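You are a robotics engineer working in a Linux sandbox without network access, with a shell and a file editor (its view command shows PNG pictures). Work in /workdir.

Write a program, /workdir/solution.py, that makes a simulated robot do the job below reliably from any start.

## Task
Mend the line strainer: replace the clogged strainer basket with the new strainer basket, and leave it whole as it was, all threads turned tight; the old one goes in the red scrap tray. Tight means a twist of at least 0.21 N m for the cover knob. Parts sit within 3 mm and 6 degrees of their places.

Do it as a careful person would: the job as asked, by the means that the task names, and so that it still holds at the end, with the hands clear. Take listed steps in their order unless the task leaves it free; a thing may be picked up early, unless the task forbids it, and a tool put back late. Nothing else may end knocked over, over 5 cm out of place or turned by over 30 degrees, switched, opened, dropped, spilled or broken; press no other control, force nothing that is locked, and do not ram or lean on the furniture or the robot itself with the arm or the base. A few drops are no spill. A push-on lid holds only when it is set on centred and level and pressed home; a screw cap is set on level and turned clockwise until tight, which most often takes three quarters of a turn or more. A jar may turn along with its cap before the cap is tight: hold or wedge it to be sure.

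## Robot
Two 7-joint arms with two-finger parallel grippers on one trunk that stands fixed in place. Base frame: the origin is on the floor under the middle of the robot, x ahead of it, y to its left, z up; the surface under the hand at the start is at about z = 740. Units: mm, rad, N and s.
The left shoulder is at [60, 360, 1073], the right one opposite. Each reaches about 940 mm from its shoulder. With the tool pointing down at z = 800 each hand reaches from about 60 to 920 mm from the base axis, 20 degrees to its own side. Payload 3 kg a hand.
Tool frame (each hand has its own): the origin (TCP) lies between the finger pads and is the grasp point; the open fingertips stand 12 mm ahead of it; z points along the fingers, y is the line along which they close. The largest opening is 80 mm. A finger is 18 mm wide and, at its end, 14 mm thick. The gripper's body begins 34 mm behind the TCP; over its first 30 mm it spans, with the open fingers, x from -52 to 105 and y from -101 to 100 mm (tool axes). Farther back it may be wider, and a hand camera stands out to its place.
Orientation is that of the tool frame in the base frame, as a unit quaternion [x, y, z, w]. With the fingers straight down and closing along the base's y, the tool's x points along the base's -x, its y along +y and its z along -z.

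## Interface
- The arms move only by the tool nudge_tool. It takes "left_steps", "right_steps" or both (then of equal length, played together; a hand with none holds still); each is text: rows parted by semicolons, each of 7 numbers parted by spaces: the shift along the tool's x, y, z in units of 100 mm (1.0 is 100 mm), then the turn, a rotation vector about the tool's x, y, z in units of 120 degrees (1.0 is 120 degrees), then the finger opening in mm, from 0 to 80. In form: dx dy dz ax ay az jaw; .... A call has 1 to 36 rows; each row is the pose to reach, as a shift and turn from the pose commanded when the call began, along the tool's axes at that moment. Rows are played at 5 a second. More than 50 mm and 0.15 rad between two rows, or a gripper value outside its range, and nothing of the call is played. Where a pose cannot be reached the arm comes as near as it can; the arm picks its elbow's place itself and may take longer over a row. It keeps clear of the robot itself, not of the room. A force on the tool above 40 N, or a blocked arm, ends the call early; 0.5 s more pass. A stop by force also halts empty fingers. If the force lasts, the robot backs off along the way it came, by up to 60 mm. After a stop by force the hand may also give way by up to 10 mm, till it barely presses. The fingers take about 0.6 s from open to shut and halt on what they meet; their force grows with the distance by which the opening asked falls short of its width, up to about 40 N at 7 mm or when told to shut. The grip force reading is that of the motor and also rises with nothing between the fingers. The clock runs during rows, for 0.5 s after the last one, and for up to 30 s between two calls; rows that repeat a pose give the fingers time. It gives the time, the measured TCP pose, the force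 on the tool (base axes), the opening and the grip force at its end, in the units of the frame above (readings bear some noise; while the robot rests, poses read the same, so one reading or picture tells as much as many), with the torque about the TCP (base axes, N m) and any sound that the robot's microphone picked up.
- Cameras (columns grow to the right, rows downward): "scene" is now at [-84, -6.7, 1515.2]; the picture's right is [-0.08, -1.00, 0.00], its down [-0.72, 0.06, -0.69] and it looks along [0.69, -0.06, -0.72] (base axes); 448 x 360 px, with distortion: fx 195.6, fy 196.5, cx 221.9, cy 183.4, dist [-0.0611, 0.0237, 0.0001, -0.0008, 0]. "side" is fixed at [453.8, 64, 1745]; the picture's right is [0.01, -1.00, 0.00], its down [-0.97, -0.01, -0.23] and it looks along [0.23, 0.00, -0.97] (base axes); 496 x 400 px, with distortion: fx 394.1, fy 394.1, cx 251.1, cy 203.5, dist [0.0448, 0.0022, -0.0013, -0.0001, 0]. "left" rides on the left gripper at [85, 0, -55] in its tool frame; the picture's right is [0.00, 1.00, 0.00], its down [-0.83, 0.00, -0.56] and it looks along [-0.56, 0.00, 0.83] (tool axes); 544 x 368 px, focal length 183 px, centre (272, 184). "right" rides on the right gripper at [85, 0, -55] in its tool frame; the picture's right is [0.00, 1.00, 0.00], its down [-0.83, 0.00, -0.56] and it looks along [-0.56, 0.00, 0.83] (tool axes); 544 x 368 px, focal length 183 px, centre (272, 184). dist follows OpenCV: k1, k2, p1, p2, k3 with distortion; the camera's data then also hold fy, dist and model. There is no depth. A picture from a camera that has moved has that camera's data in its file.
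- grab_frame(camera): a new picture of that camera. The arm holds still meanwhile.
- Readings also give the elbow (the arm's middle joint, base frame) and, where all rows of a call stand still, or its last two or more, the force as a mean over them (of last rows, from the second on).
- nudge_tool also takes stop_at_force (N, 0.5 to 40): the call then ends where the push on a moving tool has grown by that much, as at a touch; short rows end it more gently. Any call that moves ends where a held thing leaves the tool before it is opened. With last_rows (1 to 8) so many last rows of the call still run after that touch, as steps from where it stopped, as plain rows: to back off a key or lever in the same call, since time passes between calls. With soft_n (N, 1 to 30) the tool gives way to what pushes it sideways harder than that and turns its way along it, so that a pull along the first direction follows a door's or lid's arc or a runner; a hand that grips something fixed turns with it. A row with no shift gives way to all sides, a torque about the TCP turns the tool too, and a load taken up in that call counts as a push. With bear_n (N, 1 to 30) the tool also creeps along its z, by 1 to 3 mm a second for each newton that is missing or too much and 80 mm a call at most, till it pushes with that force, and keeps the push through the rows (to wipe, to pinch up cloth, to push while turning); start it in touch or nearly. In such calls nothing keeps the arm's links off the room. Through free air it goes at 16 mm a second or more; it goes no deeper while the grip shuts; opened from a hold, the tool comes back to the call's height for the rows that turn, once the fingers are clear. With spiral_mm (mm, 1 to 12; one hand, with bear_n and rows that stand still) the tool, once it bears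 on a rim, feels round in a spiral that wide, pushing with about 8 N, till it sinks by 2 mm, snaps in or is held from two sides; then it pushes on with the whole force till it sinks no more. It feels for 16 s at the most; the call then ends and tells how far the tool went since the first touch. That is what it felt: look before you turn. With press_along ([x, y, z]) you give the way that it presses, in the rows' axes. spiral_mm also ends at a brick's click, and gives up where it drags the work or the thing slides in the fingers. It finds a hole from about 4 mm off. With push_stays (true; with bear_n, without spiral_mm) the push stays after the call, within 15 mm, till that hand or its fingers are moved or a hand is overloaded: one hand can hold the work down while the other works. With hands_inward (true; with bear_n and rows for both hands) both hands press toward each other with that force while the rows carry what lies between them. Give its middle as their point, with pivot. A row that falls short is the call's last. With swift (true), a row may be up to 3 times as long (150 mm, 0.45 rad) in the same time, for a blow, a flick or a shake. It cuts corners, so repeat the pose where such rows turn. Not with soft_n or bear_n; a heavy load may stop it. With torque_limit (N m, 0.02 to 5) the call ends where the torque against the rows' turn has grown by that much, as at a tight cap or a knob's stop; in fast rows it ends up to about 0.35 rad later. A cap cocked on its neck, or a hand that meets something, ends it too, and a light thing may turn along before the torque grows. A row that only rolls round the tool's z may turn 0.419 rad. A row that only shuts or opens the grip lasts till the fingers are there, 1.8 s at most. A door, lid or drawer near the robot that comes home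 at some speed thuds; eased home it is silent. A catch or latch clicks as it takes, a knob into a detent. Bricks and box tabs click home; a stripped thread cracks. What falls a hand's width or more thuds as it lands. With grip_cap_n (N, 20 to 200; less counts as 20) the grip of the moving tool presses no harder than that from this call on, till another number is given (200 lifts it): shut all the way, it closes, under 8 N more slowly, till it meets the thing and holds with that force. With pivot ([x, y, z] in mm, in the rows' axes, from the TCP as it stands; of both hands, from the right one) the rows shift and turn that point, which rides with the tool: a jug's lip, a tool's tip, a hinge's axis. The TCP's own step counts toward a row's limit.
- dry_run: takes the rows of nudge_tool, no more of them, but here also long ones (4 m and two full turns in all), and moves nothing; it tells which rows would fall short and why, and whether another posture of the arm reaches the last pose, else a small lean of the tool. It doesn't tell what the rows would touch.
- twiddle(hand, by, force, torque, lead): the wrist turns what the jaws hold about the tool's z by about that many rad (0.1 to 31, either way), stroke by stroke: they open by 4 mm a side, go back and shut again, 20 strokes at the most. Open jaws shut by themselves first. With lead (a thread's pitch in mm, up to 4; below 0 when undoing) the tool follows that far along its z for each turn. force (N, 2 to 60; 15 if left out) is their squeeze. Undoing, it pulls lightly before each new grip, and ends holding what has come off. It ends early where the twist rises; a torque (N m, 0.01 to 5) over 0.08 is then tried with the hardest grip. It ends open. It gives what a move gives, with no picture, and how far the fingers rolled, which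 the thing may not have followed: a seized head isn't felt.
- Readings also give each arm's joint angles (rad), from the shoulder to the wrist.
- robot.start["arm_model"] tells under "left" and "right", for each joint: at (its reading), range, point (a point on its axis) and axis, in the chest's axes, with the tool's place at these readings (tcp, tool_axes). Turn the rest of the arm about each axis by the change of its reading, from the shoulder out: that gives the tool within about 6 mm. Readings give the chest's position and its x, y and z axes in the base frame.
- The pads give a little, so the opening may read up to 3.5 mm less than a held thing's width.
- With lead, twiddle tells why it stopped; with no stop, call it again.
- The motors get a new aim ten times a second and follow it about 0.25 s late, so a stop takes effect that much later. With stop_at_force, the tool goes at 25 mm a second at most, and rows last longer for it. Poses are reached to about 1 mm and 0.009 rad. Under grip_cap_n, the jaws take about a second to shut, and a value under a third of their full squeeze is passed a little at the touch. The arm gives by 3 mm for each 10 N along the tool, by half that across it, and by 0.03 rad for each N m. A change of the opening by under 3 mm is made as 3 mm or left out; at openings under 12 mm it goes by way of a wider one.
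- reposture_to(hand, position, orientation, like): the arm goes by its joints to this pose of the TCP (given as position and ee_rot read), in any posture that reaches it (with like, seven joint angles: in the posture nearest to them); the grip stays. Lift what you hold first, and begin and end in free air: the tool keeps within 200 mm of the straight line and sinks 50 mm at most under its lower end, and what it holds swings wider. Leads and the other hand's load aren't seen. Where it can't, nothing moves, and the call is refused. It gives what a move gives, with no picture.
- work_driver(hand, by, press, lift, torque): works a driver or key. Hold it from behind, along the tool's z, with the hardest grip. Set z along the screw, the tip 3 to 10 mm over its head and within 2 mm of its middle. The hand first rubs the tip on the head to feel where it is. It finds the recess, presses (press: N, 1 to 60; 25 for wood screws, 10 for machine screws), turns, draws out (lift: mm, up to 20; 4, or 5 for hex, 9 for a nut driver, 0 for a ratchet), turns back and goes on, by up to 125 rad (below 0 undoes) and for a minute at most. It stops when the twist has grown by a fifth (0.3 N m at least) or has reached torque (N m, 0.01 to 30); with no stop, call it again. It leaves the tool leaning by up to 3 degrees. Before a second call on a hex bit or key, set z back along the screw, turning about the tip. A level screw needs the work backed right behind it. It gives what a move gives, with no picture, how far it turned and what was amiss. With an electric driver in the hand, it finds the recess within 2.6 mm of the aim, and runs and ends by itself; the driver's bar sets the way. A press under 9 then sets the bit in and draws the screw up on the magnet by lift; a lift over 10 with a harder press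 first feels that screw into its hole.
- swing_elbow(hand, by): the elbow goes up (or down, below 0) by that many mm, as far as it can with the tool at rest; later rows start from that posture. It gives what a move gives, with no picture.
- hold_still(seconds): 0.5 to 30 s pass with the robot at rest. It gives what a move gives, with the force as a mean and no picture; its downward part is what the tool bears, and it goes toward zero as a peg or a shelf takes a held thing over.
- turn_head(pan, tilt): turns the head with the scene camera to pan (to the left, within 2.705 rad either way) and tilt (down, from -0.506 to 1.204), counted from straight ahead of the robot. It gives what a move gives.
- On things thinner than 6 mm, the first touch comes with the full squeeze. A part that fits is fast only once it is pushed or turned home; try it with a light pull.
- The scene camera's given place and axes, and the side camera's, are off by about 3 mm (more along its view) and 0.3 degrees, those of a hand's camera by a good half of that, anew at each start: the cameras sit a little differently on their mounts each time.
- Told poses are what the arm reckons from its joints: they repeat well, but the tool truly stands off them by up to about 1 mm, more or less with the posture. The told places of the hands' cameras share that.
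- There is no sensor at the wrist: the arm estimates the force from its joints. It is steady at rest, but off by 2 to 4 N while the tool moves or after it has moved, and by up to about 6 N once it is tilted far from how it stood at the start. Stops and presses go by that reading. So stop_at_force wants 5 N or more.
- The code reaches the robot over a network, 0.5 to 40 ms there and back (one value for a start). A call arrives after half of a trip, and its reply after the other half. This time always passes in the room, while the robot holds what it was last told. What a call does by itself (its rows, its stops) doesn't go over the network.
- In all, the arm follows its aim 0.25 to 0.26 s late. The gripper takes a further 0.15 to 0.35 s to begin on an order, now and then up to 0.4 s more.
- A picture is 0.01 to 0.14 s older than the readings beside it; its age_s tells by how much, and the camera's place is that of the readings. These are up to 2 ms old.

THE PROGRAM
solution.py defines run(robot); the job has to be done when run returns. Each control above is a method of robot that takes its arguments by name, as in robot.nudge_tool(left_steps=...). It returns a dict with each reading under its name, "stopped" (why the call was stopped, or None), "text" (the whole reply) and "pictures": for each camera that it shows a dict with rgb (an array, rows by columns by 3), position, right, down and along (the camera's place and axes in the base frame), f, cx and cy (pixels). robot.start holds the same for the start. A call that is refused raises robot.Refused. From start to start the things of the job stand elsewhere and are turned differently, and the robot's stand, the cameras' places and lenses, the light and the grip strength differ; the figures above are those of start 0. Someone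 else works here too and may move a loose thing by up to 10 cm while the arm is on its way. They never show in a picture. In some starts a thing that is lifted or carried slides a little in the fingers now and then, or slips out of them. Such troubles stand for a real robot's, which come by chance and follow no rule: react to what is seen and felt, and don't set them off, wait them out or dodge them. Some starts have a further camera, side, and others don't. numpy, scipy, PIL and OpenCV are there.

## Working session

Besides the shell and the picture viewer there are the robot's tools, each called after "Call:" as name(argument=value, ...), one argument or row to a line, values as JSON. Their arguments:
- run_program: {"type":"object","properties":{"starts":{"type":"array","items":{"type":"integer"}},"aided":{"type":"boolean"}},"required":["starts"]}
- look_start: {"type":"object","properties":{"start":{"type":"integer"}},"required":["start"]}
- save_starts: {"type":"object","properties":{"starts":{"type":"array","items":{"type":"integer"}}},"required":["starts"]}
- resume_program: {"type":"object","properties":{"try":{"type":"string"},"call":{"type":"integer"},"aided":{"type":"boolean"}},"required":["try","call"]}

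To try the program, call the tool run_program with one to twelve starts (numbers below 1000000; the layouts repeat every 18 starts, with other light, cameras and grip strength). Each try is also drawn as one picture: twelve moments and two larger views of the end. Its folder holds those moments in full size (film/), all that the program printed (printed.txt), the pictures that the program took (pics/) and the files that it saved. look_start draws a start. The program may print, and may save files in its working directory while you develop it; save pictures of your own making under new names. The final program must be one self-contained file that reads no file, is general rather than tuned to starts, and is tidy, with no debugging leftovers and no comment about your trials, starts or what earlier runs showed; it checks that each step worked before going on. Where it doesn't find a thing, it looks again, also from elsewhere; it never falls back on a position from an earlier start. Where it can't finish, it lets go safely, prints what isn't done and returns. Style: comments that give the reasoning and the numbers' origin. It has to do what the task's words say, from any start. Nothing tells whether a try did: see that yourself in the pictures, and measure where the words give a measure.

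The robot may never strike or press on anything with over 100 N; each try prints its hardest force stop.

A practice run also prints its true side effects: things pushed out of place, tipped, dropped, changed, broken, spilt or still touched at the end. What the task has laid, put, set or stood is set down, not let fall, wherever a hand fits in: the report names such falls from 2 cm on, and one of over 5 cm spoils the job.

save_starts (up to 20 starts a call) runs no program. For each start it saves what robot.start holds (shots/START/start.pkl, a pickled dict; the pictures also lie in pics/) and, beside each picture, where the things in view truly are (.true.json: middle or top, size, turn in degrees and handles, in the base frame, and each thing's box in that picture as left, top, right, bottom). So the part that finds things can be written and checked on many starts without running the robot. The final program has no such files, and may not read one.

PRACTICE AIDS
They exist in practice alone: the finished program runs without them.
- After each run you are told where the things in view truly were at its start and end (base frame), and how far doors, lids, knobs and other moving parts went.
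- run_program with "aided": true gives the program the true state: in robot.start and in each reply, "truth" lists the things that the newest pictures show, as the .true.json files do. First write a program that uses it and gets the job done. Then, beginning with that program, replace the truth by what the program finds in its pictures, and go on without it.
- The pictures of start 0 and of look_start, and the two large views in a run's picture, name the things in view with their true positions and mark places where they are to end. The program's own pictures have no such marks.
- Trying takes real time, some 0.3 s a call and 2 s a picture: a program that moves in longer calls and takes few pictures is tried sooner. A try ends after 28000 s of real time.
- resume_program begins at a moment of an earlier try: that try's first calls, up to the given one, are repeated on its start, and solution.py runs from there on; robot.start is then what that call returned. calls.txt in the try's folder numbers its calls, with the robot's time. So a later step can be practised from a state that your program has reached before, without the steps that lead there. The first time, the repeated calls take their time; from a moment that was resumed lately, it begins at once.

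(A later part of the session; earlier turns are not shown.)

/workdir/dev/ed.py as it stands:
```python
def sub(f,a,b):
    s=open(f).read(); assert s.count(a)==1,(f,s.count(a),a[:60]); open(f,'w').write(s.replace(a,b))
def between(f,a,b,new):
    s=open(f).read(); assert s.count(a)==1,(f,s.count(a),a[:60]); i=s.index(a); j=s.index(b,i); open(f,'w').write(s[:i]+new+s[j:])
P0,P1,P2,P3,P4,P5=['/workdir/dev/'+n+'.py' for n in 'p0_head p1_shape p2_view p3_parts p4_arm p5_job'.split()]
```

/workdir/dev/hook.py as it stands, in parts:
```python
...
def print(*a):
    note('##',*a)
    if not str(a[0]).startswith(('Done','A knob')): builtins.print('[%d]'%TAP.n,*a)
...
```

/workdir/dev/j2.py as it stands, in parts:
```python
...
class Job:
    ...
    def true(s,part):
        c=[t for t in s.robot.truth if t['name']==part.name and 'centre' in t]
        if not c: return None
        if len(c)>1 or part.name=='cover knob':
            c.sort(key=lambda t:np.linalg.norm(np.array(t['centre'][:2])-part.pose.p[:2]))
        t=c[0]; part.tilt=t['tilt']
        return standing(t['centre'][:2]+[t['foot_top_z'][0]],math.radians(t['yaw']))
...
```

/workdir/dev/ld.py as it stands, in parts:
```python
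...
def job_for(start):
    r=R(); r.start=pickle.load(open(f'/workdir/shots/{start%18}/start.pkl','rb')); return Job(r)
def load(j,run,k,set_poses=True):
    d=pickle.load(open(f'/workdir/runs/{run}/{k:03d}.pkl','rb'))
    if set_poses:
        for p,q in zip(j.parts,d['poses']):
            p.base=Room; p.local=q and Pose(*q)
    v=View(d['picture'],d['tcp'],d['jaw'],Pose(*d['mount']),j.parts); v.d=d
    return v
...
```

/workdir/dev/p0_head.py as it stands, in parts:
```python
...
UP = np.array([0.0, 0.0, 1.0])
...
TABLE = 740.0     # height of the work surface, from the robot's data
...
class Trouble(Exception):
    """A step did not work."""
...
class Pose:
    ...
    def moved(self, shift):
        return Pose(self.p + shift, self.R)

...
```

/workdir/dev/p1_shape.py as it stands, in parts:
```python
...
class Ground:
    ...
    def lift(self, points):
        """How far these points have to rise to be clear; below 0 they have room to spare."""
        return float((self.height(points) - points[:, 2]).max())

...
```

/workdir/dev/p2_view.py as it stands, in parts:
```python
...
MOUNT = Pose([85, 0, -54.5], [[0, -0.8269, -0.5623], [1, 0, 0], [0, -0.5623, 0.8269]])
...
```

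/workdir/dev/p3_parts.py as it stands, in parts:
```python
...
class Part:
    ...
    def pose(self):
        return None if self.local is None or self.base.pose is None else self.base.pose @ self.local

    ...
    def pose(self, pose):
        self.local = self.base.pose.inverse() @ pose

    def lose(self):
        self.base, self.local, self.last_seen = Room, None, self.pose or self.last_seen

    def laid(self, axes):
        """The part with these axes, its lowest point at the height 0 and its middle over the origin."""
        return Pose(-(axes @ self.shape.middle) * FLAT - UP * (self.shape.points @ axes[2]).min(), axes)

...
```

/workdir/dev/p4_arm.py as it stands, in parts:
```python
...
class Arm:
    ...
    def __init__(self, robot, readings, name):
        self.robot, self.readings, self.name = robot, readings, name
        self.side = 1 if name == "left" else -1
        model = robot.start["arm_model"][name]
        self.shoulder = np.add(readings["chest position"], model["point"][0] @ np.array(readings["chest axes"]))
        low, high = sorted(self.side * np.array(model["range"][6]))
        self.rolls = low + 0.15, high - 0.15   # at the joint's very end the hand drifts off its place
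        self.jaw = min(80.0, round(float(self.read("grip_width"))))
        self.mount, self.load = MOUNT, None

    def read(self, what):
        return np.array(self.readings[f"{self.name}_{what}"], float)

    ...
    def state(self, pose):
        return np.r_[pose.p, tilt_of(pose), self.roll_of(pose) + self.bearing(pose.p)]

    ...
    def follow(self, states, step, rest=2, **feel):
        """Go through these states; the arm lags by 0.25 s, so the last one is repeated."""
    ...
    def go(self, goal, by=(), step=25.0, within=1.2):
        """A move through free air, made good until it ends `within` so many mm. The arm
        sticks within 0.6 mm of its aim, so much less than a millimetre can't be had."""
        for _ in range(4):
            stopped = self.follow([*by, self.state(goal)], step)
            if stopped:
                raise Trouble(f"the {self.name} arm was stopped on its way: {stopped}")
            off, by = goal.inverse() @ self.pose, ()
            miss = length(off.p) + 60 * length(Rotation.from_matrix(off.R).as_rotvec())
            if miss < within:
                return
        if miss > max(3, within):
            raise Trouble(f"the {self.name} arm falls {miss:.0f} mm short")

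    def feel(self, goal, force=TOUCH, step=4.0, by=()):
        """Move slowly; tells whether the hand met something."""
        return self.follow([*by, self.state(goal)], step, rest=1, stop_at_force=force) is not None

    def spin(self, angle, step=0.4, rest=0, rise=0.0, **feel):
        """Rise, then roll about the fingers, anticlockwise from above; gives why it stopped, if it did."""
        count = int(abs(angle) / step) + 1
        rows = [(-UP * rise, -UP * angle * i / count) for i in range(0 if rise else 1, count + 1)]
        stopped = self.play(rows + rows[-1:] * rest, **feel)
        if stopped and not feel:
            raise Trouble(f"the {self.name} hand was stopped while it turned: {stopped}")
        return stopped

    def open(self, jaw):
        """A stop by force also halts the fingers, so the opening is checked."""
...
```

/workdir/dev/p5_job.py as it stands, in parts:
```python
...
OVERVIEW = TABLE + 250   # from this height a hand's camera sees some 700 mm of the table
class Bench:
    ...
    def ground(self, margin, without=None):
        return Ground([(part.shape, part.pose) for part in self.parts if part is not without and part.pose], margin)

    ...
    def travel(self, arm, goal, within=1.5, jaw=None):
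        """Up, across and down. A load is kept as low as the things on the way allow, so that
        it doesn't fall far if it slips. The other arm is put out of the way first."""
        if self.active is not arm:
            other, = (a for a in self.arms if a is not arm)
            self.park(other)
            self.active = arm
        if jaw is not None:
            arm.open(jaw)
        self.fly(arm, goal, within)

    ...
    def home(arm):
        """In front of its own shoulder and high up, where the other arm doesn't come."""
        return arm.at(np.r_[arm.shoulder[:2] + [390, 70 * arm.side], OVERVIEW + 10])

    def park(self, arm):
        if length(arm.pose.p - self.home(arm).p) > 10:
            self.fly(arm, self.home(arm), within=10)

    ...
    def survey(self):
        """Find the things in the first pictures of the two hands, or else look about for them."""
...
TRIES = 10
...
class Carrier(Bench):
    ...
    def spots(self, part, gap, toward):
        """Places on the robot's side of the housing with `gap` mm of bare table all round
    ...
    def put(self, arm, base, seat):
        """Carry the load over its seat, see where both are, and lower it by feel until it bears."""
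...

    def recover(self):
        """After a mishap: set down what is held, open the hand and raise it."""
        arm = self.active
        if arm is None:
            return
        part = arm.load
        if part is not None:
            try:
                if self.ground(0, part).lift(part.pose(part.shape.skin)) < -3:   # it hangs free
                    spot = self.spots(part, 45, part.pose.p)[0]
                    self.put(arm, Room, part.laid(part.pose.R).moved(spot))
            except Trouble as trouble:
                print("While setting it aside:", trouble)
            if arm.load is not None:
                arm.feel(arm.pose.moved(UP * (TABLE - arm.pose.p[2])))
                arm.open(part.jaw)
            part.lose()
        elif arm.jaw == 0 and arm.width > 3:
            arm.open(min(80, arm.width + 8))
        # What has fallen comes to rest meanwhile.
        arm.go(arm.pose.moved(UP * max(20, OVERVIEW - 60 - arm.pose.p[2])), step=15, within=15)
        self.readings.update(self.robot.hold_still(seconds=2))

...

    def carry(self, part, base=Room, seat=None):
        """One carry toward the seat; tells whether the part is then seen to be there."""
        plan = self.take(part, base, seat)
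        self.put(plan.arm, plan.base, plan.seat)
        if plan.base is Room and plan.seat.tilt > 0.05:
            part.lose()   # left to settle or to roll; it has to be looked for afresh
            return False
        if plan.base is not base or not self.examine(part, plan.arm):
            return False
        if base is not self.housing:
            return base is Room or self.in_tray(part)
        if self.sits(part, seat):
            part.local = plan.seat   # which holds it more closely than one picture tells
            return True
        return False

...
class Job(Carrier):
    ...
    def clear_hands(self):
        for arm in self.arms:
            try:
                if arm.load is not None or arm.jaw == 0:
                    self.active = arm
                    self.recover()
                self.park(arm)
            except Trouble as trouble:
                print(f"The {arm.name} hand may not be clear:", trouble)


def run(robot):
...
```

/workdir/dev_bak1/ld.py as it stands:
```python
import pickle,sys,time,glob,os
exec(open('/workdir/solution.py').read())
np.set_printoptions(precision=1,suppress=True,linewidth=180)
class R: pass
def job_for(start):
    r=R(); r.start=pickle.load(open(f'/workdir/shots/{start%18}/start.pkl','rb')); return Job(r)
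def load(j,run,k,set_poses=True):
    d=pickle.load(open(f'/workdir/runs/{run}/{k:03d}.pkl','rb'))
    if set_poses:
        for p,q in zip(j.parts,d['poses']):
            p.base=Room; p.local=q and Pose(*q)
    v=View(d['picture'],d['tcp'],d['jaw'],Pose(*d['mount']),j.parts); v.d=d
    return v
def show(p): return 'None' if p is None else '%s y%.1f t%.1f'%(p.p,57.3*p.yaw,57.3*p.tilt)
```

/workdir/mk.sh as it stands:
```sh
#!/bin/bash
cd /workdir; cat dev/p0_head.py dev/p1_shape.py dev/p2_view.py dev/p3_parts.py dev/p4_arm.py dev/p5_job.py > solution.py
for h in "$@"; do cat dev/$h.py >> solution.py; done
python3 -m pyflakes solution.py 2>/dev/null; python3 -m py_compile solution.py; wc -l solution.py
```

```bash
cd /workdir && cat dev/p1_shape.py dev/p2_view.py
```

```text
# ---------------------------------------------------------------------------
# Shapes: what things look like and where they stand in the way
# ---------------------------------------------------------------------------

# How an edge shows: weights on the change of (R, G, B) from inside to outside.
# Bare steel mirrors its surroundings, so its edges may go either way (EITHER).
DARK, LIGHT, BLUE, RED, EITHER = range(5)
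EDGE_WEIGHTS = np.array([[1, 1, 1], [-1, -1, -1], [2, 0, -2], [-2, 2, 0], [1, 1, 1]], np.float32) / 3


def ring(radius, z, x=0.0, y=0.0, n=32):
    a = np.arange(n) * 2 * math.pi / n
    return np.column_stack([x + radius * np.cos(a), y + radius * np.sin(a), np.full(n, z)])


def lathe(*profile, **where):
    """Corners of a round body given by (radius, z) pairs."""
    return np.vstack([ring(r, z, **where) for r, z in profile])


def box(xs, ys, zs):
    """Every combination of these coordinates: a box's corners, or a grid."""
    return np.stack(np.meshgrid(xs, ys, zs, indexing="ij"), -1).reshape(-1, 3).astype(float)


class Shape:
    """Convex solids, whose outlines show as edges and which hide what lies behind them,
    and closed marks (rims, holes) on them. Each comes as (points, edge kind, pixels between
    samples); a solid of kind None only hides. `hollows` are in the way, but hide nothing."""

    def __init__(self, solids, marks=(), hollows=()):
        self.solids, self.marks = list(solids), list(marks)
        self.bodies = [solid[0] for solid in self.solids] + list(hollows)
        self.points = np.vstack(self.bodies)
        self.faces = [np.unique(ConvexHull(body).equations.round(4), axis=0) for body in self.bodies]
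        self.low, self.high = self.points.min(0), self.points.max(0)
        self.middle, self.size = (self.low + self.high) / 2, (self.high - self.low).max()

    def free_share(self, eye, points, margin, hollows=False):
        """How much of the way from the eye to each point (shape's frame) is free
        of the solids, grown by margin: 1 where the point is in sight."""
        free = np.ones(len(points))
        for faces in self.faces if hollows else self.faces[:len(self.solids)]:
            room = margin - faces[:, 3] - faces[:, :3] @ eye
            rate = faces[:, :3] @ (points - eye).T
            at = room[:, None] / np.where(abs(rate) < 1e-9, 1e-9, rate)
            enter = np.where(rate < 0, at, 0).max(0)
            leave = np.where(rate >= 0, at, 1).min(0)
            free = np.where(enter < leave, np.minimum(free, enter), free)
        return free

    def skin(self):
        """Points about 5 mm apart all over the surface."""
        points = [self.points]
        for corners, faces in zip(self.bodies, self.faces):
            grid = box(*(np.linspace(a, b, int((b - a) / 5) + 2) for a, b in zip(corners.min(0), corners.max(0))))
            outside = (grid @ faces[:, :3].T + faces[:, 3]).max(1)
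            points.append(grid[(outside < 0.1) & (outside > -3)])
        return np.vstack(points)

    def edges(self, pose, view, screened=True):
        """Samples of the edges that face the camera (and, if `screened`, that nothing
        hides): points (base frame), outward directions in the picture and edge kinds."""
        points, normals, kinds = [np.zeros((0, 3))], [np.zeros((0, 2))], [np.zeros(0, int)]
        for corners, kind, spacing in self.solids + self.marks:
            if kind is None:
                continue
            uv, depth = view.project(pose(corners))
            if depth.min() < 15:
                continue
            loop = cv2.convexHull(uv.astype(np.float32), returnPoints=False)[:, 0]
            loop = np.r_[loop, loop[0]]
            step = np.diff(uv[loop], axis=0)
            run = np.r_[0, np.cumsum(np.linalg.norm(step, axis=1))]
            count = int(np.clip(run[-1] / spacing, 4, 400))
            at = np.interp((np.arange(count) + 0.5) * run[-1] / count, run, np.arange(len(run)))
            i, part = at.astype(int), (at % 1)[:, None]
            points.append(corners[loop[i]] * (1 - part) + corners[loop[i + 1]] * part)
            normals.append(unit(step[i] @ [[0, -1], [1, 0]]))
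            kinds.append(np.full(count, kind))
        points, normals, kinds = np.vstack(points), np.vstack(normals), np.concatenate(kinds)
        seen = self.free_share(pose.local(view.eye.p), points, -0.6) == 1
        if screened:
            seen &= view.shows(pose(points), self)
        return pose(points[seen]), normals[seen], kinds[seen]


class Ground:
    """Heights of the table and of the things on it, all grown by `margin`, on a
    2 mm grid over what the arms reach. What lies under a thing counts as solid."""

    CORNER, CELL = np.array([-200.0, -1400.0]), 2.0

    def __init__(self, things, margin):
        self.z = np.full((800, 1400), TABLE + margin, np.float32)
        for shape, pose in things:
            corners = pose(shape.points)
            (i0, j0), (i1, j1) = self.cells(corners.min(0) - 2 * margin), self.cells(corners.max(0) + 2 * margin)
            feet = box(np.arange(i0, i1 + 1), np.arange(j0, j1 + 1), (0,)) * self.CELL + [*self.CORNER, TABLE]
            far = 1e6   # looking down from this high, the lines of sight are plumb
            free = shape.free_share(pose.local(pose.p + UP * far), pose.local(feet), margin, hollows=True)
            patch = self.z[i0:i1 + 1, j0:j1 + 1]
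            np.maximum(patch, (TABLE + (1 - free) * far).reshape(patch.shape), out=patch, casting="unsafe")

    def cells(self, points):
        index = ((points[..., :2] - self.CORNER) / self.CELL + 0.5).astype(int)
        return np.clip(index, 0, np.array(self.z.shape) - 1).T

    def height(self, points):
        return self.z[tuple(self.cells(points))]

    def lift(self, points):
        """How far these points have to rise to be clear; below 0 they have room to spare."""
        return float((self.height(points) - points[:, 2]).max())

    def lifts(self, points, shifts):
        """The same for each of these level shifts of the points."""
        strides = np.array([self.z.shape[1], 1])
        cells = strides @ self.cells(points) + (shifts[:, :2] / self.CELL).round().astype(int) @ strides[:, None]
        return (self.z.take(cells, mode="clip") - points[:, 2].astype(np.float32)).max(1)


# ---------------------------------------------------------------------------
# Pictures, and fitting shapes to them
# ---------------------------------------------------------------------------

# The hand camera in the tool frame, from the robot's data (axes: right, down, along).
MOUNT = Pose([85, 0, -54.5], [[0, -0.8269, -0.5623], [1, 0, 0], [0, -0.5623, 0.8269]])
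CONTRAST = 0.06   # least step of an edge, as a share of the brightness; grain gives about 0.02
CHANCE = 0.2      # the support that an outline gets by chance among other things' edges


def finger_outlines(jaw):
    """The two fingers as convex corner sets in the tool frame: pad, then shank."""
    outlines = []
    for side in (1, -1):
        pad = box((-9, 9), (jaw / 2, jaw / 2 + 14.5), (-6, 11))
        shank = np.vstack([box((-9, 9), (jaw / 2 + 7, jaw / 2 + 16), (-5,)),
                           box((-11, 11), (jaw / 2 + 11, jaw / 2 + 32), (-24,)),
                           box((-11, 11), (jaw / 2 + 9, jaw / 2 + 34), (-36,))])
        outlines += [pad * [1, side, 1], shank * [1, side, 1]]
    return outlines


class View:
    """A hand camera's picture. `mount` is where that camera really sits in the
    tool frame; `things` are the parts that may hide others."""

    def __init__(self, picture, tcp, jaw, mount, things=()):
        # The place is the arm's own reading, by which it is also steered; the axes
        # come with the picture, which gives them to more digits.
        u, _, vt = np.linalg.svd(np.column_stack([picture[k] for k in ("right", "down", "along")]))
        self.tool = Pose(tcp, u @ vt @ MOUNT.R.T)
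        self.rgb = np.asarray(picture["rgb"], np.float32)
        self.f = picture["f"]
        self.centre = np.array([picture["cx"], picture["cy"]]) - 0.5   # array indices count from pixel middles
        self.jaw, self.things = jaw, things
        self.held = {part: part.pose for part in things if isinstance(part.base, Arm)}
        self.smooth = cv2.GaussianBlur(self.rgb, (0, 0), 0.6)
        self.level = cv2.GaussianBlur(self.rgb.mean(2), (0, 0), 3) + 12
        self._slopes, self._edgy = {}, None
        self.set_mount(mount)

    def set_mount(self, mount):
        self.eye = self.tool @ mount
        # Pixels where the fingers or the gripper's body stand before the scene.
        self.own = np.zeros(self.rgb.shape[:2], np.uint8)
        for corners in finger_outlines(self.jaw):
            self.paint(self.own, self.tool(corners))
        self.own[int(self.project(self.tool([[20, 0, -36]]))[0][0, 1]):] = 1
        self.own = cv2.dilate(self.own, np.ones((5, 5), np.uint8))
        self.own[:4] = self.own[:, :4] = self.own[:, -4:] = 1

    def project(self, points):
        q = self.eye.local(points)
        return self.f * q[..., :2] / np.maximum(q[..., 2:], 1) + self.centre, q[..., 2]

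    def paint(self, mask, corners):
        uv, depth = self.project(corners)
        if depth.min() > 5:
            cv2.fillConvexPoly(mask, cv2.convexHull(uv.round().astype(np.int32)), 1)

    def on_level(self, uv, z):
        """Where the rays through these pixels meet the height z."""
        uv = np.atleast_2d(uv)
        rays = np.column_stack([(uv - self.centre) / self.f, np.ones(len(uv))]) @ self.eye.R.T
        return self.eye.p + rays * ((z - self.eye.p[2]) / np.minimum(rays[:, 2], -1e-3))[:, None]

    def pixels(self, uv):
        """Nearest (rows, columns), kept inside the picture."""
        h, w = self.own.shape
        return (np.clip(uv[..., 1] + 0.5, 0, h - 1).astype(int),
                np.clip(uv[..., 0] + 0.5, 0, w - 1).astype(int))

    def shows(self, points, of=None):
        """Which points are in plain sight; the shape that they are `of` doesn't hide them."""
        seen = self.own[self.pixels(self.project(points)[0])] == 0
        for part in self.things:
            pose = self.held.get(part) or part.pose
            if pose is not None and part.shape is not of:
                seen &= part.shape.free_share(pose.local(self.eye.p), pose.local(points), 0.3) == 1
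        return seen

    def find_edges(self, uv, normals, kinds, reach):
        """Look along each normal, `reach` pixels either way, for the best edge of
        its kind. Gives its distance (to a fraction of a pixel) and contrast."""
        s = np.arange(-reach - 1.75, reach + 1.76, 0.25)
        line = uv[:, None] + normals[:, None] * s[:, None]
        aside = (normals @ [[0, 0.8], [-0.8, 0]])[:, None]
        colour = sum(cv2.remap(self.smooth, (line + k * aside).astype(np.float32), None, cv2.INTER_LINEAR,
                               borderMode=cv2.BORDER_REPLICATE) for k in (-1, 0, 1)) / 3
        value = np.einsum("nsc,nc->ns", colour, EDGE_WEIGHTS[kinds])
        step, s = value[:, 8:] - value[:, :-8], s[4:-4]
        step = np.where((kinds == EITHER)[:, None], abs(step), step) / self.level[self.pixels(uv)][:, None]
        # Among edges that are all clear the nearer one wins, not the stronger one.
        peak = (step[:, 3:-3] >= step[:, 2:-4]) & (step[:, 3:-3] >= step[:, 4:-2])
        merit = np.sqrt(np.maximum(step[:, 3:-3], 0)) * peak * np.exp(-0.5 * (s[3:-3] / (0.8 * reach)) ** 2)
        i, rows = merit.argmax(1) + 3, np.arange(len(uv))
        top = np.maximum(step[rows[:, None], i[:, None] + np.arange(-3, 4)] - 0.6 * step[rows, i][:, None], 1e-9)
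        return s[i] + 0.25 * top @ np.arange(-3, 4) / top.sum(1), step[rows, i] * (merit.max(1) > 0)

    def slopes(self, blur):
        """Change of colour to the right and downward, for each edge kind, at this
        blur (pixels); a clear edge gives 1. Where the hand is, it is 0."""
        if blur not in self._slopes:
            soft = cv2.GaussianBlur(self.rgb, (0, 0), blur) @ EDGE_WEIGHTS.T
            scale = (self.own == 0) * (blur + 0.5) / (8 * 0.8 * CONTRAST * self.level)
            self._slopes[blur] = [cv2.Sobel(soft, -1, *d) * scale[..., None] for d in ((1, 0), (0, 1))]
        return self._slopes[blur]

    def support(self, points, normals, kinds, blur):
        """How well edges of these kinds and directions lie near these points, 0 to 1."""
        at = self.pixels(self.project(points)[0]) + (kinds,)
        gx, gy = (g[at] for g in self.slopes(blur))
        across = gx * normals[:, 0] + gy * normals[:, 1]
        along = gx * normals[:, 1] - gy * normals[:, 0]
        return np.clip(np.where(kinds == EITHER, abs(across), across) - 2 * abs(along), 0, 1)

    def clutter(self, corners):
        """How many pixels of clear edges lie within the outline of these corners."""
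        inside = np.zeros_like(self.own)
        self.paint(inside, corners)
        if self._edgy is None:
            self._edgy = (np.hypot(*self.slopes(1)).max(2) > 1.5).astype(np.uint8)
        return cv2.countNonZero(inside & self._edgy)


def pad_edges(jaw):
    """Points on the borders of the dark finger pads, directions along those
    borders, and a point inside the pad, in the tool frame. The sizes are measured
    from hand-camera pictures; y counts outward from the pad's face."""
    borders = [((8.5, 2.5, 10.1), (8.5, 7.7, 10.1)), ((8.5, 9.24, 8.6), (8.5, 9.4, -3.6)),
               ((5.5, 8.11, -5.07), (-6.5, 8.11, -5.07)), ((-8.5, 2, -5.07), (-8.5, 6.6, -5.07))]
    points, along, inside = [], [], []
    for side in (1, -1):
        for ends in borders:
            a, b = (np.add(ends, [0, jaw / 2, 0])) * [1, side, 1]
            points.append(np.linspace(a, b, 8))
            along.append(np.tile(b - a, (8, 1)))
            inside.append(np.tile([0, side * (jaw / 2 + 4), 0], (8, 1)))
    return np.vstack(points), np.vstack(along), np.vstack(inside)


def edge_rows(view, points, normals, motions):
    """Pixels that each point moves along its normal, for each of the motions."""
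    uv = view.project(points)[0]
    return np.column_stack([((view.project(points + 1e-3 * m)[0] - uv) * normals).sum(1) / 1e-3 for m in motions])


def robust_step(rows, offsets, weights, scale, prior, pull):
    """Least squares that ignores stray edges (Cauchy weights), with a prior."""
    step = np.zeros(rows.shape[1])
    for widen in (4, 2, 1, 1):
        w = weights / (1 + ((offsets - rows @ step) / (scale * widen)) ** 2) ** 2
        step = np.linalg.solve(rows.T @ (rows * w[:, None]) + np.diag(prior), rows.T @ (w * offsets) + prior * pull)
    return step


def calibrate(views):
    """Where the camera really sits on its hand, from the finger pads in its pictures.
    The pads lie at the grasp point, so the error vanishes just where it matters.
    Gives the mount and the share of the pads' edges that agree with it."""
    spread = np.array([1, 1, 1.8, 0.003, 0.003, 0.003])   # how far the mounts are said to be off (mm, rad)
    total, mount, agree = np.zeros(6), MOUNT, 0.0
    for reach in (8, 6, 4, 2.5, 2, 2):
        rows, offsets, weights = [], [], []
        for view in views:
            view.eye = view.tool @ mount
            points, along, inside = pad_edges(view.jaw)
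            uv, ahead, within = (view.project(view.tool(p))[0] for p in (points, points + 1e-3 * along, inside))
            normals = unit((ahead - uv) @ [[0, -1], [1, 0]])
            normals *= np.sign(((uv - within) * normals).sum(1))[:, None]
            offset, contrast = view.find_edges(uv, normals, np.full(len(uv), DARK), reach)
            points, axes = view.tool(points), view.eye.R.T
            motions = [-a for a in axes] + [-np.cross(a, points - view.eye.p) for a in axes]
            rows.append(edge_rows(view, points, normals, motions))
            offsets.append(offset)
            weights.append(contrast > 4 * CONTRAST)
        rows, offsets, weights = np.vstack(rows), np.concatenate(offsets), np.concatenate(weights)
        total += robust_step(rows, offsets, weights / 0.3 ** 2, reach / 4, 1 / spread ** 2, -total)
        mount = MOUNT @ Pose(total[:3], turn(total[3:]))
        agree = np.mean(weights & (abs(offsets) < 0.6))
    return mount, agree


class Match:
    """A pose, how many of the shape's edge samples were found there, and what share
    that is of those in sight. `merit` ranks rivals: a missing edge counts against."""

    def __init__(self, pose, found=0, sought=0):
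        self.pose, self.found, self.share = pose, found, found / max(sought, 1)
        self.merit = found - 0.6 * (sought - found) if found else -math.inf


def fit(shape, pose, views, freedom, reaches=(5, 3, 2, 1.5, 1.5), frame=None):
    """Move a shape until its edges lie on those in the views. `freedom` says how far it
    may be from `pose`: three shifts (mm) along and three turns (rad) about the axes of
    `frame` (else the base's axes, at the shape's middle), 0 where it is known."""
    free = np.flatnonzero(freedom)
    prior, total = 1 / np.array(freedom, float)[free] ** 2, np.zeros(6)
    for reach in reaches:
        about = frame or Pose(pose(shape.middle))
        rows, offsets, weights = [], [], []
        for view in views:
            points, normals, kinds = shape.edges(pose, view)
            if len(points):
                offset, contrast = view.find_edges(view.project(points)[0], normals, kinds, reach)
                motions = [about.R[:, k] if k < 3 else np.cross(about.R[:, k - 3], points - about.p) for k in free]
                rows.append(edge_rows(view, points, normals, motions))
                offsets.append(offset)
                weights.append(np.clip(contrast / CONTRAST - 0.5, 0, 2) / 2)
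        if sum(map(len, offsets)) < 15:
            return Match(pose)
        rows, offsets, weights = np.vstack(rows), np.concatenate(offsets), np.concatenate(weights)
        step = np.zeros(6)
        step[free] = robust_step(rows, offsets, weights, reach / 2.5, prior, -total[free])
        total += step
        pose = about @ Pose(step[:3], turn(step[3:])) @ about.inverse() @ pose
    found = (weights > 0.25) & (abs(offsets - rows @ step[free]) < 0.9)
    return Match(pose, found.sum(), len(found))


def evidence(shape, pose, views, blur=1):
    """A quick measure of how well a pose agrees with the views."""
    return sum((view.support(*shape.edges(pose, view), blur) - CHANCE).sum() for view in views)


def scan(shape, attitudes, views, tile, half, ground=None):
    """Slide the shape, in each attitude, over the square that lies `half` mm to each side of `tile`,
    and over what stands on the `ground` there. Gives the best (support, pose, blur) of each."""
    reach = half + shape.size / 2
    steps = np.arange(-reach, reach, 4)
    top = max(0.0, ground.lift(tile + box(steps, steps, (0,)))) if ground else 0.0
    room = tile + box((-reach, reach), (-reach, reach), (0, top + shape.high[2]))
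    blurs, pitch = {}, half
    for view in views:
        pixel = view.project(tile + UP * top / 2)[1] / view.f
        if pixel > 0.2 and view.clutter(room) >= shape.size / pixel:
            # Blurred by a thirtieth of its size, a shape is still found when 5 degrees off.
            blurs[view] = int(np.clip(shape.size / pixel / 30 + 0.5, 1, 4))
            pitch = min(pitch, 1.4 * blurs[view] * pixel)
    steps = np.linspace(-half, half, int(2 * half / pitch) + 2)
    grid, best = box(steps, steps, (0,)), []
    for attitude in attitudes if blurs else ():
        start, shifts = attitude.moved(tile), grid
        if top > 1:
            lifts = ground.lifts(start(shape.skin), grid)
            # Studs go into holes and stems into recesses, so it may lie lower than the heights say.
            shifts = np.vstack([(grid + UP * (lifts - sink)[:, None])[lifts > sink - 1] for sink in (0, 7, 14)])
        middle, total = shifts.mean(0), np.zeros(len(shifts))
        for view, blur in blurs.items():
            points, normals, kinds = (a[::blur] for a in shape.edges(start.moved(middle), view, screened=False))
            if len(points) > 10:
                support = view.support(points + (shifts - middle)[:, None], normals, kinds, blur).mean(1)
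                total += np.maximum(support - CHANCE, 0)
        best.append((total.max(), start.moved(shifts[total.argmax()]), max(blurs.values())))
    return sorted(best, key=lambda lead: -lead[0])
```

```bash
cd /workdir && ls runs | tail -14; grep -n "##" runs/019_start4/out.txt | tail -22 | cut -c1-260; sed -n 283,300p runs/019_start4/calls.txt | cut -c1-200
```

```text
017_start3
017_start5
018_start1
018_start11
018_start12
018_start15
018_start18
018_start21
019_start12
019_start2
019_start4
019_start6
019_start7
019_start9
13:[68 t161] ## INJECTED DROP knob [600.1  89.9 791.2] y45.9 t0.6
14:[70 t163] ## Trying again: the knob slipped out of the fingers
23:[96 t235] ## Done: take off the first knob
34:[161 t361] ## Done: take off the second knob
41:[176 t383] ## Done: take off the cover
49:[192 t416] ## Done: put the clogged basket in the scrap tray
52:[207 t441] ## INJECTED DROP new basket [672.7 115.4 846.1] y-7.3 t0.2
53:[209 t444] ## Trying again: the new basket slipped out of the fingers
66:[257 t582] ## INJECTED DROP new basket [ 476.9 -235.3  786.9] y-175.9 t86.2
67:[259 t584] ## Trying again: the new basket slipped out of the fingers
78:[284 t694] ## Trying again: no arm gets there to look
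80:[293 t735] ## Trying again: the left arm falls 295 mm short
82:[299 t742] ## Trying again: the left arm falls 314 mm short
84:[305 t750] ## Trying again: the left arm falls 333 mm short
86:[311 t756] ## Trying again: the left arm falls 352 mm short
88:[317 t763] ## Trying again: the left arm falls 356 mm short
89:[321 t766] ## Giving up: the left arm falls 18 mm short. Not done: put the new basket in the housing; put the cover back; screw the second knob tight; screw the first knob tight; see that the clogged basket is still in the tray.
90:[322 t767] ## The left hand may not be clear: a move was refused: row 1 steps farther than a row can; nothing moved
91:[328 t773] ## The right hand may not be clear: the right arm falls 11 mm short
283 693.8 s nudge_tool
284 693.8 s grab_frame
285 712.9 s nudge_tool
286 715.4 s hold_still
287 717.1 s nudge_tool
288 724.0 s nudge_tool
289 731.8 s nudge_tool
290 733.1 s nudge_tool
291 733.8 s nudge_tool
292 734.6 s nudge_tool
293 735.3 s nudge_tool
294 736.6 s nudge_tool
295 739.1 s hold_still
296 740.2 s nudge_tool
297 740.9 s nudge_tool
298 741.7 s nudge_tool
299 742.4 s nudge_tool
300 743.7 s nudge_tool
```

```bash
cd /workdir && grep -E "^(28[5-9]|29[0-9]|31[89]|32[0-9]) " runs/019_start4/log.txt | cut -c1-230; sed -n 66,80p runs/019_start4/out.txt | cut -c1-200
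```

```text
285 t712.9 r r4  p[479.7, 0.1, 1010.5] F[1.8, -0.6, -1.3] T[0.1, 0.36, -0.07] w0.0 q[1.48, 2.1, -0.64, 1.08, -2.15] 
287 t717.1 l r1  p[450.0, 429.5, 1000.1] F[0.9, -0.2, -0.7] T[-0.02, 0.0, 0.03] w33.9 q[0.74, 2.64, 0.41, 0.92, -0.31] 
288 t724.0 r r32  p[450.4, -430.5, 1001.6] F[0.5, -1.3, 0.6] T[0.18, 0.1, 0.05] w0.0 q[2.25, 2.62, -0.53, 0.97, 0.41] 
289 t731.8 l r36  p[260.2, -262.7, 1057.7] F[0.8, -0.5, -1.1] T[-0.09, 0.13, 0.03] w33.9 q[1.04, 1.62, -0.51, 1.26, -2.36] 
290 t733.1 l r16  p[243.7, -319.8, 1059.2] F[0.5, -0.5, -1.9] T[0.1, 0.13, 0.03] w33.9 q[1.01, 1.36, -0.62, 1.37, -2.63] 
291 t733.8 l r10  p[243.8, -319.7, 1059.2] F[0.2, -0.5, -1.8] T[0.1, 0.09, 0.06] w33.9 q[1.01, 1.36, -0.62, 1.37, -2.63] 
292 t734.6 l r10  p[243.8, -319.7, 1059.2] F[0.2, -0.6, -2.1] T[0.11, 0.1, 0.05] w33.9 q[1.01, 1.36, -0.62, 1.37, -2.63] 
293 t735.3 l r10  p[243.8, -319.7, 1059.1] F[0.2, -0.6, -2.1] T[0.11, 0.1, 0.05] w33.9 q[1.01, 1.36, -0.62, 1.37, -2.63] 
294 t736.6 l r4  p[243.5, -319.4, 1078.8] F[0.2, -1.0, -2.2] T[0.16, 0.02, -0.06] w33.9 q[1.01, 1.32, -0.61, 1.41, -2.64] 
296 t740.2 l r14  p[243.6, -319.4, 1078.8] F[0.2, -1.1, -2.2] T[0.17, 0.01, -0.06] w33.9 q[1.01, 1.32, -0.61, 1.41, -2.64] 
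297 t740.9 l r11  p[243.6, -319.4, 1078.8] F[0.2, -1.0, -2.1] T[0.17, 0.02, -0.06] w33.9 q[1.01, 1.32, -0.61, 1.41, -2.64] 
298 t741.7 l r11  p[243.6, -319.4, 1078.8] F[0.2, -1.1, -2.2] T[0.16, 0.02, -0.06] w33.9 q[1.01, 1.32, -0.61, 1.41, -2.64] 
299 t742.4 l r11  p[243.6, -319.4, 1078.8] F[0.2, -1.1, -2.2] T[0.18, 0.01, -0.05] w33.9 q[1.01, 1.32, -0.61, 1.41, -2.64] 
318 t763.6 l r4  p[243.4, -320.1, 1123.7] F[-0.1, -1.5, -1.7] T[0.2, -0.08, -0.06] w33.9 q[1.01, 1.21, -0.59, 1.51, -2.67] 
319 t764.4 l r4  p[243.4, -320.1, 1123.5] F[0.0, -1.2, -1.8] T[0.19, -0.07, -0.06] w33.9 q[1.01, 1.21, -0.59, 1.51, -2.67] 
320 t765.1 l r4  p[243.4, -320.1, 1123.5] F[0.1, -1.4, -1.9] T[0.2, -0.06, -0.06] w33.9 q[1.01, 1.21, -0.59, 1.51, -2.67] 
321 t765.8 l r4  p[243.4, -320.1, 1123.5] F[0.0, -1.5, -1.7] T[0.22, -0.08, -0.06] w33.9 q[1.01, 1.21, -0.59, 1.51, -2.67] 
322 t766.6 l r36  p[243.4, -320.1, 1123.5] F[0.1, -1.5, -1.7] T[0.2, -0.05, -0.06] w33.9 q[1.01, 1.21, -0.59, 1.51, -2.67] 
323 t767.9 r r4  p[450.5, -430.3, 1021.6] F[1.4, -0.7, 0.8] T[0.17, 0.26, -0.05] w0.0 q[2.25, 2.59, -0.56, 1.05, 0.43] 
325 t771.1 r r3  p[450.8, -430.4, 1010.1] F[1.4, -1.7, 0.5] T[0.09, 0.25, 0.16] w0.0 q[2.22, 2.61, -0.56, 1.02, 0.43] 
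326 t771.9 r r3  p[450.5, -430.3, 1010.6] F[0.5, -1.0, 0.2] T[-0.01, 0.12, 0.2] w0.0 q[2.22, 2.61, -0.56, 1.02, 0.43] 
327 t772.6 r r3  p[450.5, -430.3, 1010.6] F[0.7, -0.9, 0.2] T[0.0, 0.12, 0.2] w0.0 q[2.22, 2.61, -0.56, 1.02, 0.43] 
328 t773.3 r r3  p[450.5, -430.3, 1010.6] F[0.5, -1.0, 0.2] T[0.0, 0.08, 0.2] w0.0 q[2.22, 2.61, -0.56, 1.02, 0.43] 
[257 t582] ## INJECTED DROP new basket [ 476.9 -235.3  786.9] y-175.9 t86.2
[259 t584] ## Trying again: the new basket slipped out of the fingers
[265 t600]   search new basket pic 42 s0.57 f26 [718.8  46.4 761.3] y90.6 t0.0 err [305.8 337.4  50. ] truetilt 90 5s
[269 t617]   search new basket pic 44 s0.00 f0 [ 477.2 -235.5  786.3] y-176.0 t85.8 err [68.2  6.  29. ] truetilt 90 1s
[269 t617]   accept new basket pic 44 False s0.00 f0 [ 477.2 -235.5  786.3] y-176.0 t85.8 err [68.2  6.  29. ] truetilt 90
[272 t628]   search new basket pic 45 s0.75 f65 [ 414.7 -237.3  752.7] y6.4 t82.7 err [ 7.   4.7 -1.9] truetilt 90 17s
[276 t652]   search new basket pic 47 s0.00 f0 [718.9  50.4 756. ] y90.6 t0.0 err [305.9 341.4  44.7] truetilt 90 1s
[276 t652]   accept new basket pic 47 False s0.00 f0 [718.9  50.4 756. ] y-89.4 t0.0 err [305.9 341.4  44.7] truetilt 90
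[278 t659]   search new basket pic 48 s0.82 f88 [270.8 -91.8 754. ] y178.2 t89.6 err [-140.6  248.8   -6.7] truetilt 90 22s
[282 t689]   search new basket pic 50 s0.00 f0 [ 477.2 -235.5  786.3] y-176.0 t85.8 err [68.2  6.  29. ] truetilt 90 1s
[282 t689]   accept new basket pic 50 False s0.00 f0 [ 477.2 -235.5  786.3] y-176.0 t85.8 err [68.2  6.  29. ] truetilt 90
[284 t694]   search new basket pic 51 s0.72 f41 [ 222.7 -305.5  760.9] y0.2 t90.0 err [-190.2  -64.2   -0.1] truetilt 90 19s
[284 t694] ## Trying again: no arm gets there to look
[286 t715]  route new basket left lean 0->0 roll -3.4->-0.5 h 91.0 to [ 484.8 -359.   761.1] y-173.2 t90.0 0.3s
[293 t735] ## Trying again: the left arm falls 295 mm short
```

```bash
cd /workdir && cat > /tmp/e1.py <<'E'
exec(open('/workdir/dev/ed.py').read())
sub(P4,'''        self.mount, self.load = MOUNT, None
''','''        self.mount, self.load = MOUNT, None
        self.first_posture, self.cramped = self.read("joint angles").tolist(), False
''')
sub(P4,'''        if miss > max(3, within):
            raise Trouble(f"the {self.name} arm falls {miss:.0f} mm short")
''','''        if miss > max(3, within):
            self.cramped = True
            raise Trouble(f"the {self.name} arm falls {miss:.0f} mm short")

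    def unwind(self, goal):
        """Go by the joints, back into the posture that the arm began with. On the way the tool
        may sink by 50 mm, so it first rises that far over the goal, as well as it can."""
        self.follow([self.state(self.pose.moved(UP * max(5, goal.p[2] + 50 - self.pose.p[2])))], 15)
        self.cramped = False
        try:
            self.readings.update(self.robot.reposture_to(hand=self.name, position=goal.p.tolist(), like=self.first_posture,
                                                         orientation=Rotation.from_matrix(goal.R).as_quat().tolist()))
        except self.robot.Refused as refusal:
            raise Trouble(f"the {self.name} arm can't be unwound: {refusal}")
''')
between(P5,'''    def recover(self):''','''    def carry(self, part''','''    def recover(self, arm):
        """After a mishap: set down what is held, open the hand and raise it."""
        part = arm.load
        if part is not None:
            try:
                if self.ground(0, part).lift(part.pose(part.shape.skin)) < -3:   # it hangs free
                    spot = self.spots(part, 45, part.pose.p)[0]
                    self.put(arm, Room, part.laid(part.pose.R).moved(spot))
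            except Trouble as trouble:
                print("While setting it aside:", trouble)
            if arm.load is not None:
                arm.feel(arm.pose.moved(UP * (TABLE - arm.pose.p[2])))
                arm.open(part.jaw)
            part.lose()
        elif arm.jaw == 0 and arm.width > 3:
            arm.open(min(80, arm.width + 8))
        if arm.cramped:
            arm.unwind(self.home(arm))
        else:
            arm.go(arm.pose.moved(UP * max(20, OVERVIEW - 60 - arm.pose.p[2])), step=15, within=15)
        self.readings.update(self.robot.hold_still(seconds=2))   # what has fallen comes to rest

    def retry(self, step, *arguments):
        """Do a step until it tells that it has worked."""
        mishap = False
        for _ in range(TRIES):
            try:
                if mishap and self.active is not None:
                    self.recover(self.active)
                mishap = False
                if step(*arguments):
                    return
            except Trouble as trouble:
                print("Trying again:", trouble)
                mishap = True
        raise Trouble(f"it didn't work in {TRIES} tries")

''')
sub(P5,'''                if arm.load is not None or arm.jaw == 0:
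                    self.active = arm
                    self.recover()
''','''                if arm.load is not None or arm.jaw == 0 or arm.cramped:
                    self.active = arm
                    self.recover(arm)
''')
sub(P5,'''            other, = (a for a in self.arms if a is not arm)
            self.park(other)
''','''            self.active, = (other for other in self.arms if other is not arm)
            self.park(self.active)
''')
E
python3 /tmp/e1.py && ./mk.sh && cat > /tmp/sv.py <<'E'
exec(open('/workdir/dev/ld.py').read())
import json
for s in range(18):
    j=job_for(s); j.know=lambda *a:None
    t=time.time(); j.survey()
    T=json.load(open(glob.glob(f'/workdir/shots/{s}/pics/*scene*.true.json')[0])) if glob.glob(f'/workdir/shots/{s}/pics/*scene*.true.json') else None
    print(s,'%.0fs'%(time.time()-t),*[p.name[:4]+' '+('None' if p.pose is None else '%d,%d y%d'%(*p.pose.p[:2],57.3*p.pose.yaw)) for p in (j.housing,j.tray,j.leaflet,j.new)],sep=' | ')
E
python3 /tmp/sv.py
```

```text
1426 solution.py
Still running in the background as job /tmp/bash_jobs.1000/08f9d1ee14eb (pid 4438).
```

```bash
cat /tmp/bash_jobs.1000/08f9d1ee14eb/stdout; cat /tmp/bash_jobs.1000/08f9d1ee14eb/stderr; top -bn1 | head -12
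```

```text
1426 solution.py
top - 17:43:31 up  3:21,  0 users,  load average: 1.00, 1.00, 0.96
Tasks: 83 total, 2 running, 81 sleep, 0 d-sleep, 0 stopped, 0 zombie
%Cpu(s): 47.6 us,  2.4 sy,  0.0 ni, 47.6 id,  0.0 wa,  0.0 hi,  0.0 si,  2.4 st 
MiB Mem :   3984.7 total,   3391.6 free,    537.9 used,    283.9 buff/cache     
MiB Swap:      0.0 total,      0.0 free,      0.0 used.   3446.9 avail Mem 

  PID USER      PR  NI    VIRT    RES    SHR S  %CPU  %MEM     TIME+ COMMAND
 4448 agent     20   0  622232 238396  48460 R  98.7   5.8   9:56.42 python3.13
  440 root      20   0   46056  32772   5640 S   4.9   0.8   0:44.14 python3.13
 4469 agent     20   0    8484   5556   3300 R   4.9   0.1   0:00.01 top
    1 root      10 -10   66088  13712   9928 S   0.0   0.3   0:48.01 process_a+
    2 root      20   0       0      0      0 S   0.0   0.0   0:00.00 kthreadd
```

```bash
cd /workdir && cat > /tmp/sv1.py <<'E'
exec(open('/workdir/dev/ld.py').read())
import cProfile,pstats
j=job_for(3); j.know=lambda *a:None
cProfile.run('j.survey()','/tmp/prof'); pstats.Stats('/tmp/prof').sort_stats('cumtime').print_stats(16)
E
timeout 400 python3 /tmp/sv1.py | tail -26 | cut -c1-150; cat /tmp/bash_jobs.1000/08f9d1ee14eb/stdout
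```

```text
Fri Dec 25 17:44:23 2026    /tmp/prof

         13857366 function calls (13850102 primitive calls) in 43.791 seconds

   Ordered by: cumulative time
   List reduced from 258 to 16 due to restriction <16>

   ncalls  tottime  percall  cumtime  percall filename:lineno(function)
        1    0.000    0.000   43.791   43.791 {built-in method builtins.exec}
        1    0.000    0.000   43.790   43.790 <string>:1(<module>)
        1    0.001    0.001   43.790   43.790 <string>:1007(survey)
        4    0.008    0.002   43.723   10.931 <string>:604(search)
      674    2.321    0.003   39.710    0.059 <string>:424(scan)
    10363    4.781    0.000   28.828    0.003 <string>:137(edges)
    14339   10.037    0.001   12.311    0.001 <string>:114(free_share)
     9893    1.180    0.000   10.974    0.001 <string>:307(support)
   123662    4.305    0.000    6.451    0.000 <string>:250(project)
        4    0.002    0.000    4.002    1.001 <string>:590(best)
    29679    3.842    0.000    3.842    0.000 <string>:310(<genexpr>)
     1088    0.008    0.000    2.231    0.002 {built-in method builtins.sum}
   141977    2.189    0.000    2.222    0.000 <string>:47(local)
   567603    2.156    0.000    2.156    0.000 {method 'reduce' of 'numpy.ufunc' objects}
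     1870    0.006    0.000    2.111    0.001 {built-in method builtins.sorted}


1426 solution.py
0 | 35s | hous 721,49 y89 | scra 704,-139 y68 | leaf 1077,50 y92 | new  596,157 y0
1 | 37s | hous 720,100 y90 | scra 610,-143 y62 | leaf 1001,3 y87 | new  540,129 y0
2 | 37s | hous 770,148 y89 | scra 641,-66 y120 | leaf 1041,76 y98 | new  576,141 y0
3 | 36s | hous 720,49 y90 | scra 614,-164 y92 | leaf 998,50 y89 | new  843,271 y0
4 | 37s | hous 720,49 y89 | scra 719,-185 y61 | leaf 990,160 y82 | new  626,179 y0
5 | 36s | hous 720,50 y89 | scra 661,-173 y99 | leaf 676,404 y0 | new  820,144 y0
6 | 37s | hous 718,50 y90 | scra 760,-144 y118 | leaf 1017,183 y98 | new  662,291 y0
7 | 37s | hous 770,49 y89 | scra 836,-141 y97 | leaf 1107,50 y97 | new  908,155 y0
8 | 33s | hous 721,50 y89 | scra 745,-184 y74 | leaf 1099,126 y92 | new  822,229 y0
9 | 33s | hous 721,49 y89 | scra 718,-183 y84 | leaf 951,194 y101 | new  580,139 y0
10 | 32s | hous 718,47 y89 | scra 630,-167 y94 | leaf 1056,139 y84 | new  701,271 y0
11 | 33s | hous 719,49 y90 | scra 706,-135 y84 | leaf 969,70 y108 | new  587,52 y0
12 | 36s | hous 771,98 y89 | scra 853,-132 y79 | leaf 1006,227 y95 | new  649,55 y0
13 | 34s | hous 771,0 y90 | scra 763,-236 y55 | leaf 1021,63 y97 | new  824,191 y0
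14 | 33s | hous 722,149 y89 | scra 689,-66 y62 | leaf 952,65 y93 | new  680,277 y0
15 | 32s | hous 719,0 y89 | scra 715,-205 y108 | leaf 1066,131 y102 | new  617,9 y0
16 | 35s | hous 720,49 y89 | scra 794,-184 y94 | leaf 1026,32 y94 | new  537,42 y0
17 | 34s | hous 721,0 y90 | scra 804,-234 y117 | leaf 1030,-81 y93 | new  850,139 y0
```

```bash
cd /workdir && ./mk.sh hook drop && cp -r dev dev_bak2
```

```text
1515 solution.py
```

Call:
run_program(
  starts=[12,4,3,13],
  aided=true,
)

```text
start 12: the program ran to its end; ended at 868 s after 432 calls; force stops 0; side effects: none; picture: runs/020_start12/film.png
truly, at the start (base frame, mm): new strainer basket middle [649.0, 59.0, 789.0], turned -154.0 degrees; strainer cover middle [770.0, 100.0, 853.0], turned -90.0 degrees; cover knob middle [770.0, 158.0, 852.0], turned -90.0 degrees; cover knob middle [770.0, 42.0, 852.0], turned -90.0 degrees; red scrap tray top [854.0, -129.0, 744.0], turned -101.0 degrees; red scrap tray middle [854.0, -129.0, 755.0], turned -101.0 degrees
truly, at the end (base frame, mm): new strainer basket middle [768.0, 101.0, 811.0], turned -139.0 degrees; strainer cover middle [769.0, 100.0, 853.0], turned -90.0 degrees; cover knob middle [770.0, 158.0, 852.0], turned -158.0 degrees; cover knob middle [769.0, 42.0, 852.0], turned -163.0 degrees; clogged strainer basket middle [854.0, -129.0, 793.0], turned -101.0 degrees; red scrap tray top [854.0, -129.0, 744.0], turned -101.0 degrees
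[133] INJECTED DROP knob [729.3 -39.5 793.7] y47.8 t0.2
[135] Trying again: the knob slipped out of the fingers
[339] INJECTED DROP knob [769.7 158.2 861. ] y90.1 t0.4

start 4: the program ran to its end; ended at 942 s after 449 calls; force stops 0; side effects: none; picture: runs/020_start4/film.png
truly, at the start (base frame, mm): new strainer basket middle [626.0, 181.0, 789.0], turned -79.0 degrees; strainer cover middle [720.0, 50.0, 853.0], turned -90.0 degrees; cover knob middle [720.0, 108.0, 852.0], turned -90.0 degrees; cover knob middle [720.0, -8.0, 852.0], turned -90.0 degrees; red scrap tray top [721.0, -182.0, 744.0], turned -119.0 degrees; red scrap tray middle [721.0, -182.0, 755.0], turned -119.0 degrees; strainer housing middle [720.0, 50.0, 799.0], turned -90.0 degrees
truly, at the end (base frame, mm): new strainer basket middle [719.0, 50.0, 811.0], turned -95.0 degrees; strainer cover middle [719.0, 49.0, 853.0], turned -91.0 degrees; cover knob middle [720.0, 107.0, 852.0], turned 169.0 degrees; cover knob middle [718.0, -9.0, 852.0], turned -161.0 degrees; clogged strainer basket middle [721.0, -182.0, 793.0], turned -105.0 degrees; red scrap tray top [721.0, -182.0, 744.0], turned -119.0 degrees; red scrap tray middle [721.0, -182.0, 755.0], turned -119.0 degrees
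[65] INJECTED DROP knob [600.2  90.  791.8] y42.4 t0.4
[67] Trying again: the knob slipped out of the fingers
[205] INJECTED DROP new basket [674.6 112.5 843.1] y-8.0 t0.4
[207] Trying again: the new basket slipped out of the fingers
[243] INJECTED DROP cover [557.5  33.2 774.9] y90.1 t0.4
[245] Trying again: the cover slipped out of the fingers

start 3: the program ran to its end; ended at 825 s after 435 calls; force stops 0; side effects: none; picture: runs/020_start3/film.png
truly, at the start (base frame, mm): new strainer basket middle [843.0, 272.0, 789.0], turned 7.0 degrees; strainer cover middle [720.0, 50.0, 853.0], turned -90.0 degrees; cover knob middle [720.0, 108.0, 852.0], turned -90.0 degrees; cover knob middle [720.0, -8.0, 852.0], turned -90.0 degrees; red scrap tray top [614.0, -164.0, 744.0], turned -87.0 degrees; red scrap tray middle [614.0, -164.0, 755.0], turned -87.0 degrees; strainer housing middle [720.0, 50.0, 799.0], turned -90.0 degrees
truly, at the end (base frame, mm): new strainer basket middle [719.0, 50.0, 811.0], turned -22.0 degrees; strainer cover middle [720.0, 50.0, 853.0], turned -90.0 degrees; cover knob middle [720.0, 108.0, 852.0], turned 177.0 degrees; cover knob middle [719.0, -8.0, 852.0], turned -177.0 degrees; clogged strainer basket middle [615.0, -164.0, 793.0], turned -102.0 degrees; red scrap tray top [614.0, -164.0, 744.0], turned -87.0 degrees; red scrap tray middle [614.0, -164.0, 755.0], turned -87.0 degrees
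[212] INJECTED DROP knob [719.   -8.9 851.5] y90.2 t0.2
[346] INJECTED DROP knob [720.2 107.8 865. ] y74.8 t0.3
[348] Trying again: the knob slipped out of the fingers

start 13: the program ran to its end; ended at 965 s after 464 calls; force stops 0; side effects: none; picture: runs/020_start13/film.png
truly, at the start (base frame, mm): new strainer basket middle [823.0, 193.0, 789.0], turned -37.0 degrees; strainer cover middle [770.0, 0.0, 853.0], turned -90.0 degrees; cover knob middle [770.0, 58.0, 852.0], turned -90.0 degrees; cover knob middle [770.0, -58.0, 852.0], turned -90.0 degrees; red scrap tray top [763.0, -234.0, 744.0], turned -125.0 degrees; red scrap tray middle [763.0, -234.0, 755.0], turned -125.0 degrees; strainer housing middle [770.0, 0.0, 799.0], turned -90.0 degrees
truly, at the end (base frame, mm): new strainer basket middle [770.0, 0.0, 811.0], turned -52.0 degrees; strainer cover middle [770.0, 0.0, 853.0], turned -90.0 degrees; cover knob middle [770.0, 58.0, 852.0], turned -162.0 degrees; cover knob middle [770.0, -58.0, 852.0], turned -160.0 degrees; clogged strainer basket middle [763.0, -235.0, 793.0], turned -110.0 degrees; red scrap tray top [763.0, -234.0, 744.0], turned -125.0 degrees; red scrap tray middle [763.0, -234.0, 755.0], turned -125.0 degrees
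[64] INJECTED DROP knob [730.  140.3 773.1] y104.7 t0.3
[66] Trying again: the knob slipped out of the fingers
[153] INJECTED DROP knob [ 669.8 -120.4  761.9] y74.9 t0.2
[155] Trying again: the knob slipped out of the fingers
[191] INJECTED DROP cover [741.3  -0.6 883.8] y90.0 t0.2
[193] Trying again: the cover slipped out of the fingers
```

```bash
cd /workdir && ./mk.sh
```

```text
1426 solution.py
```

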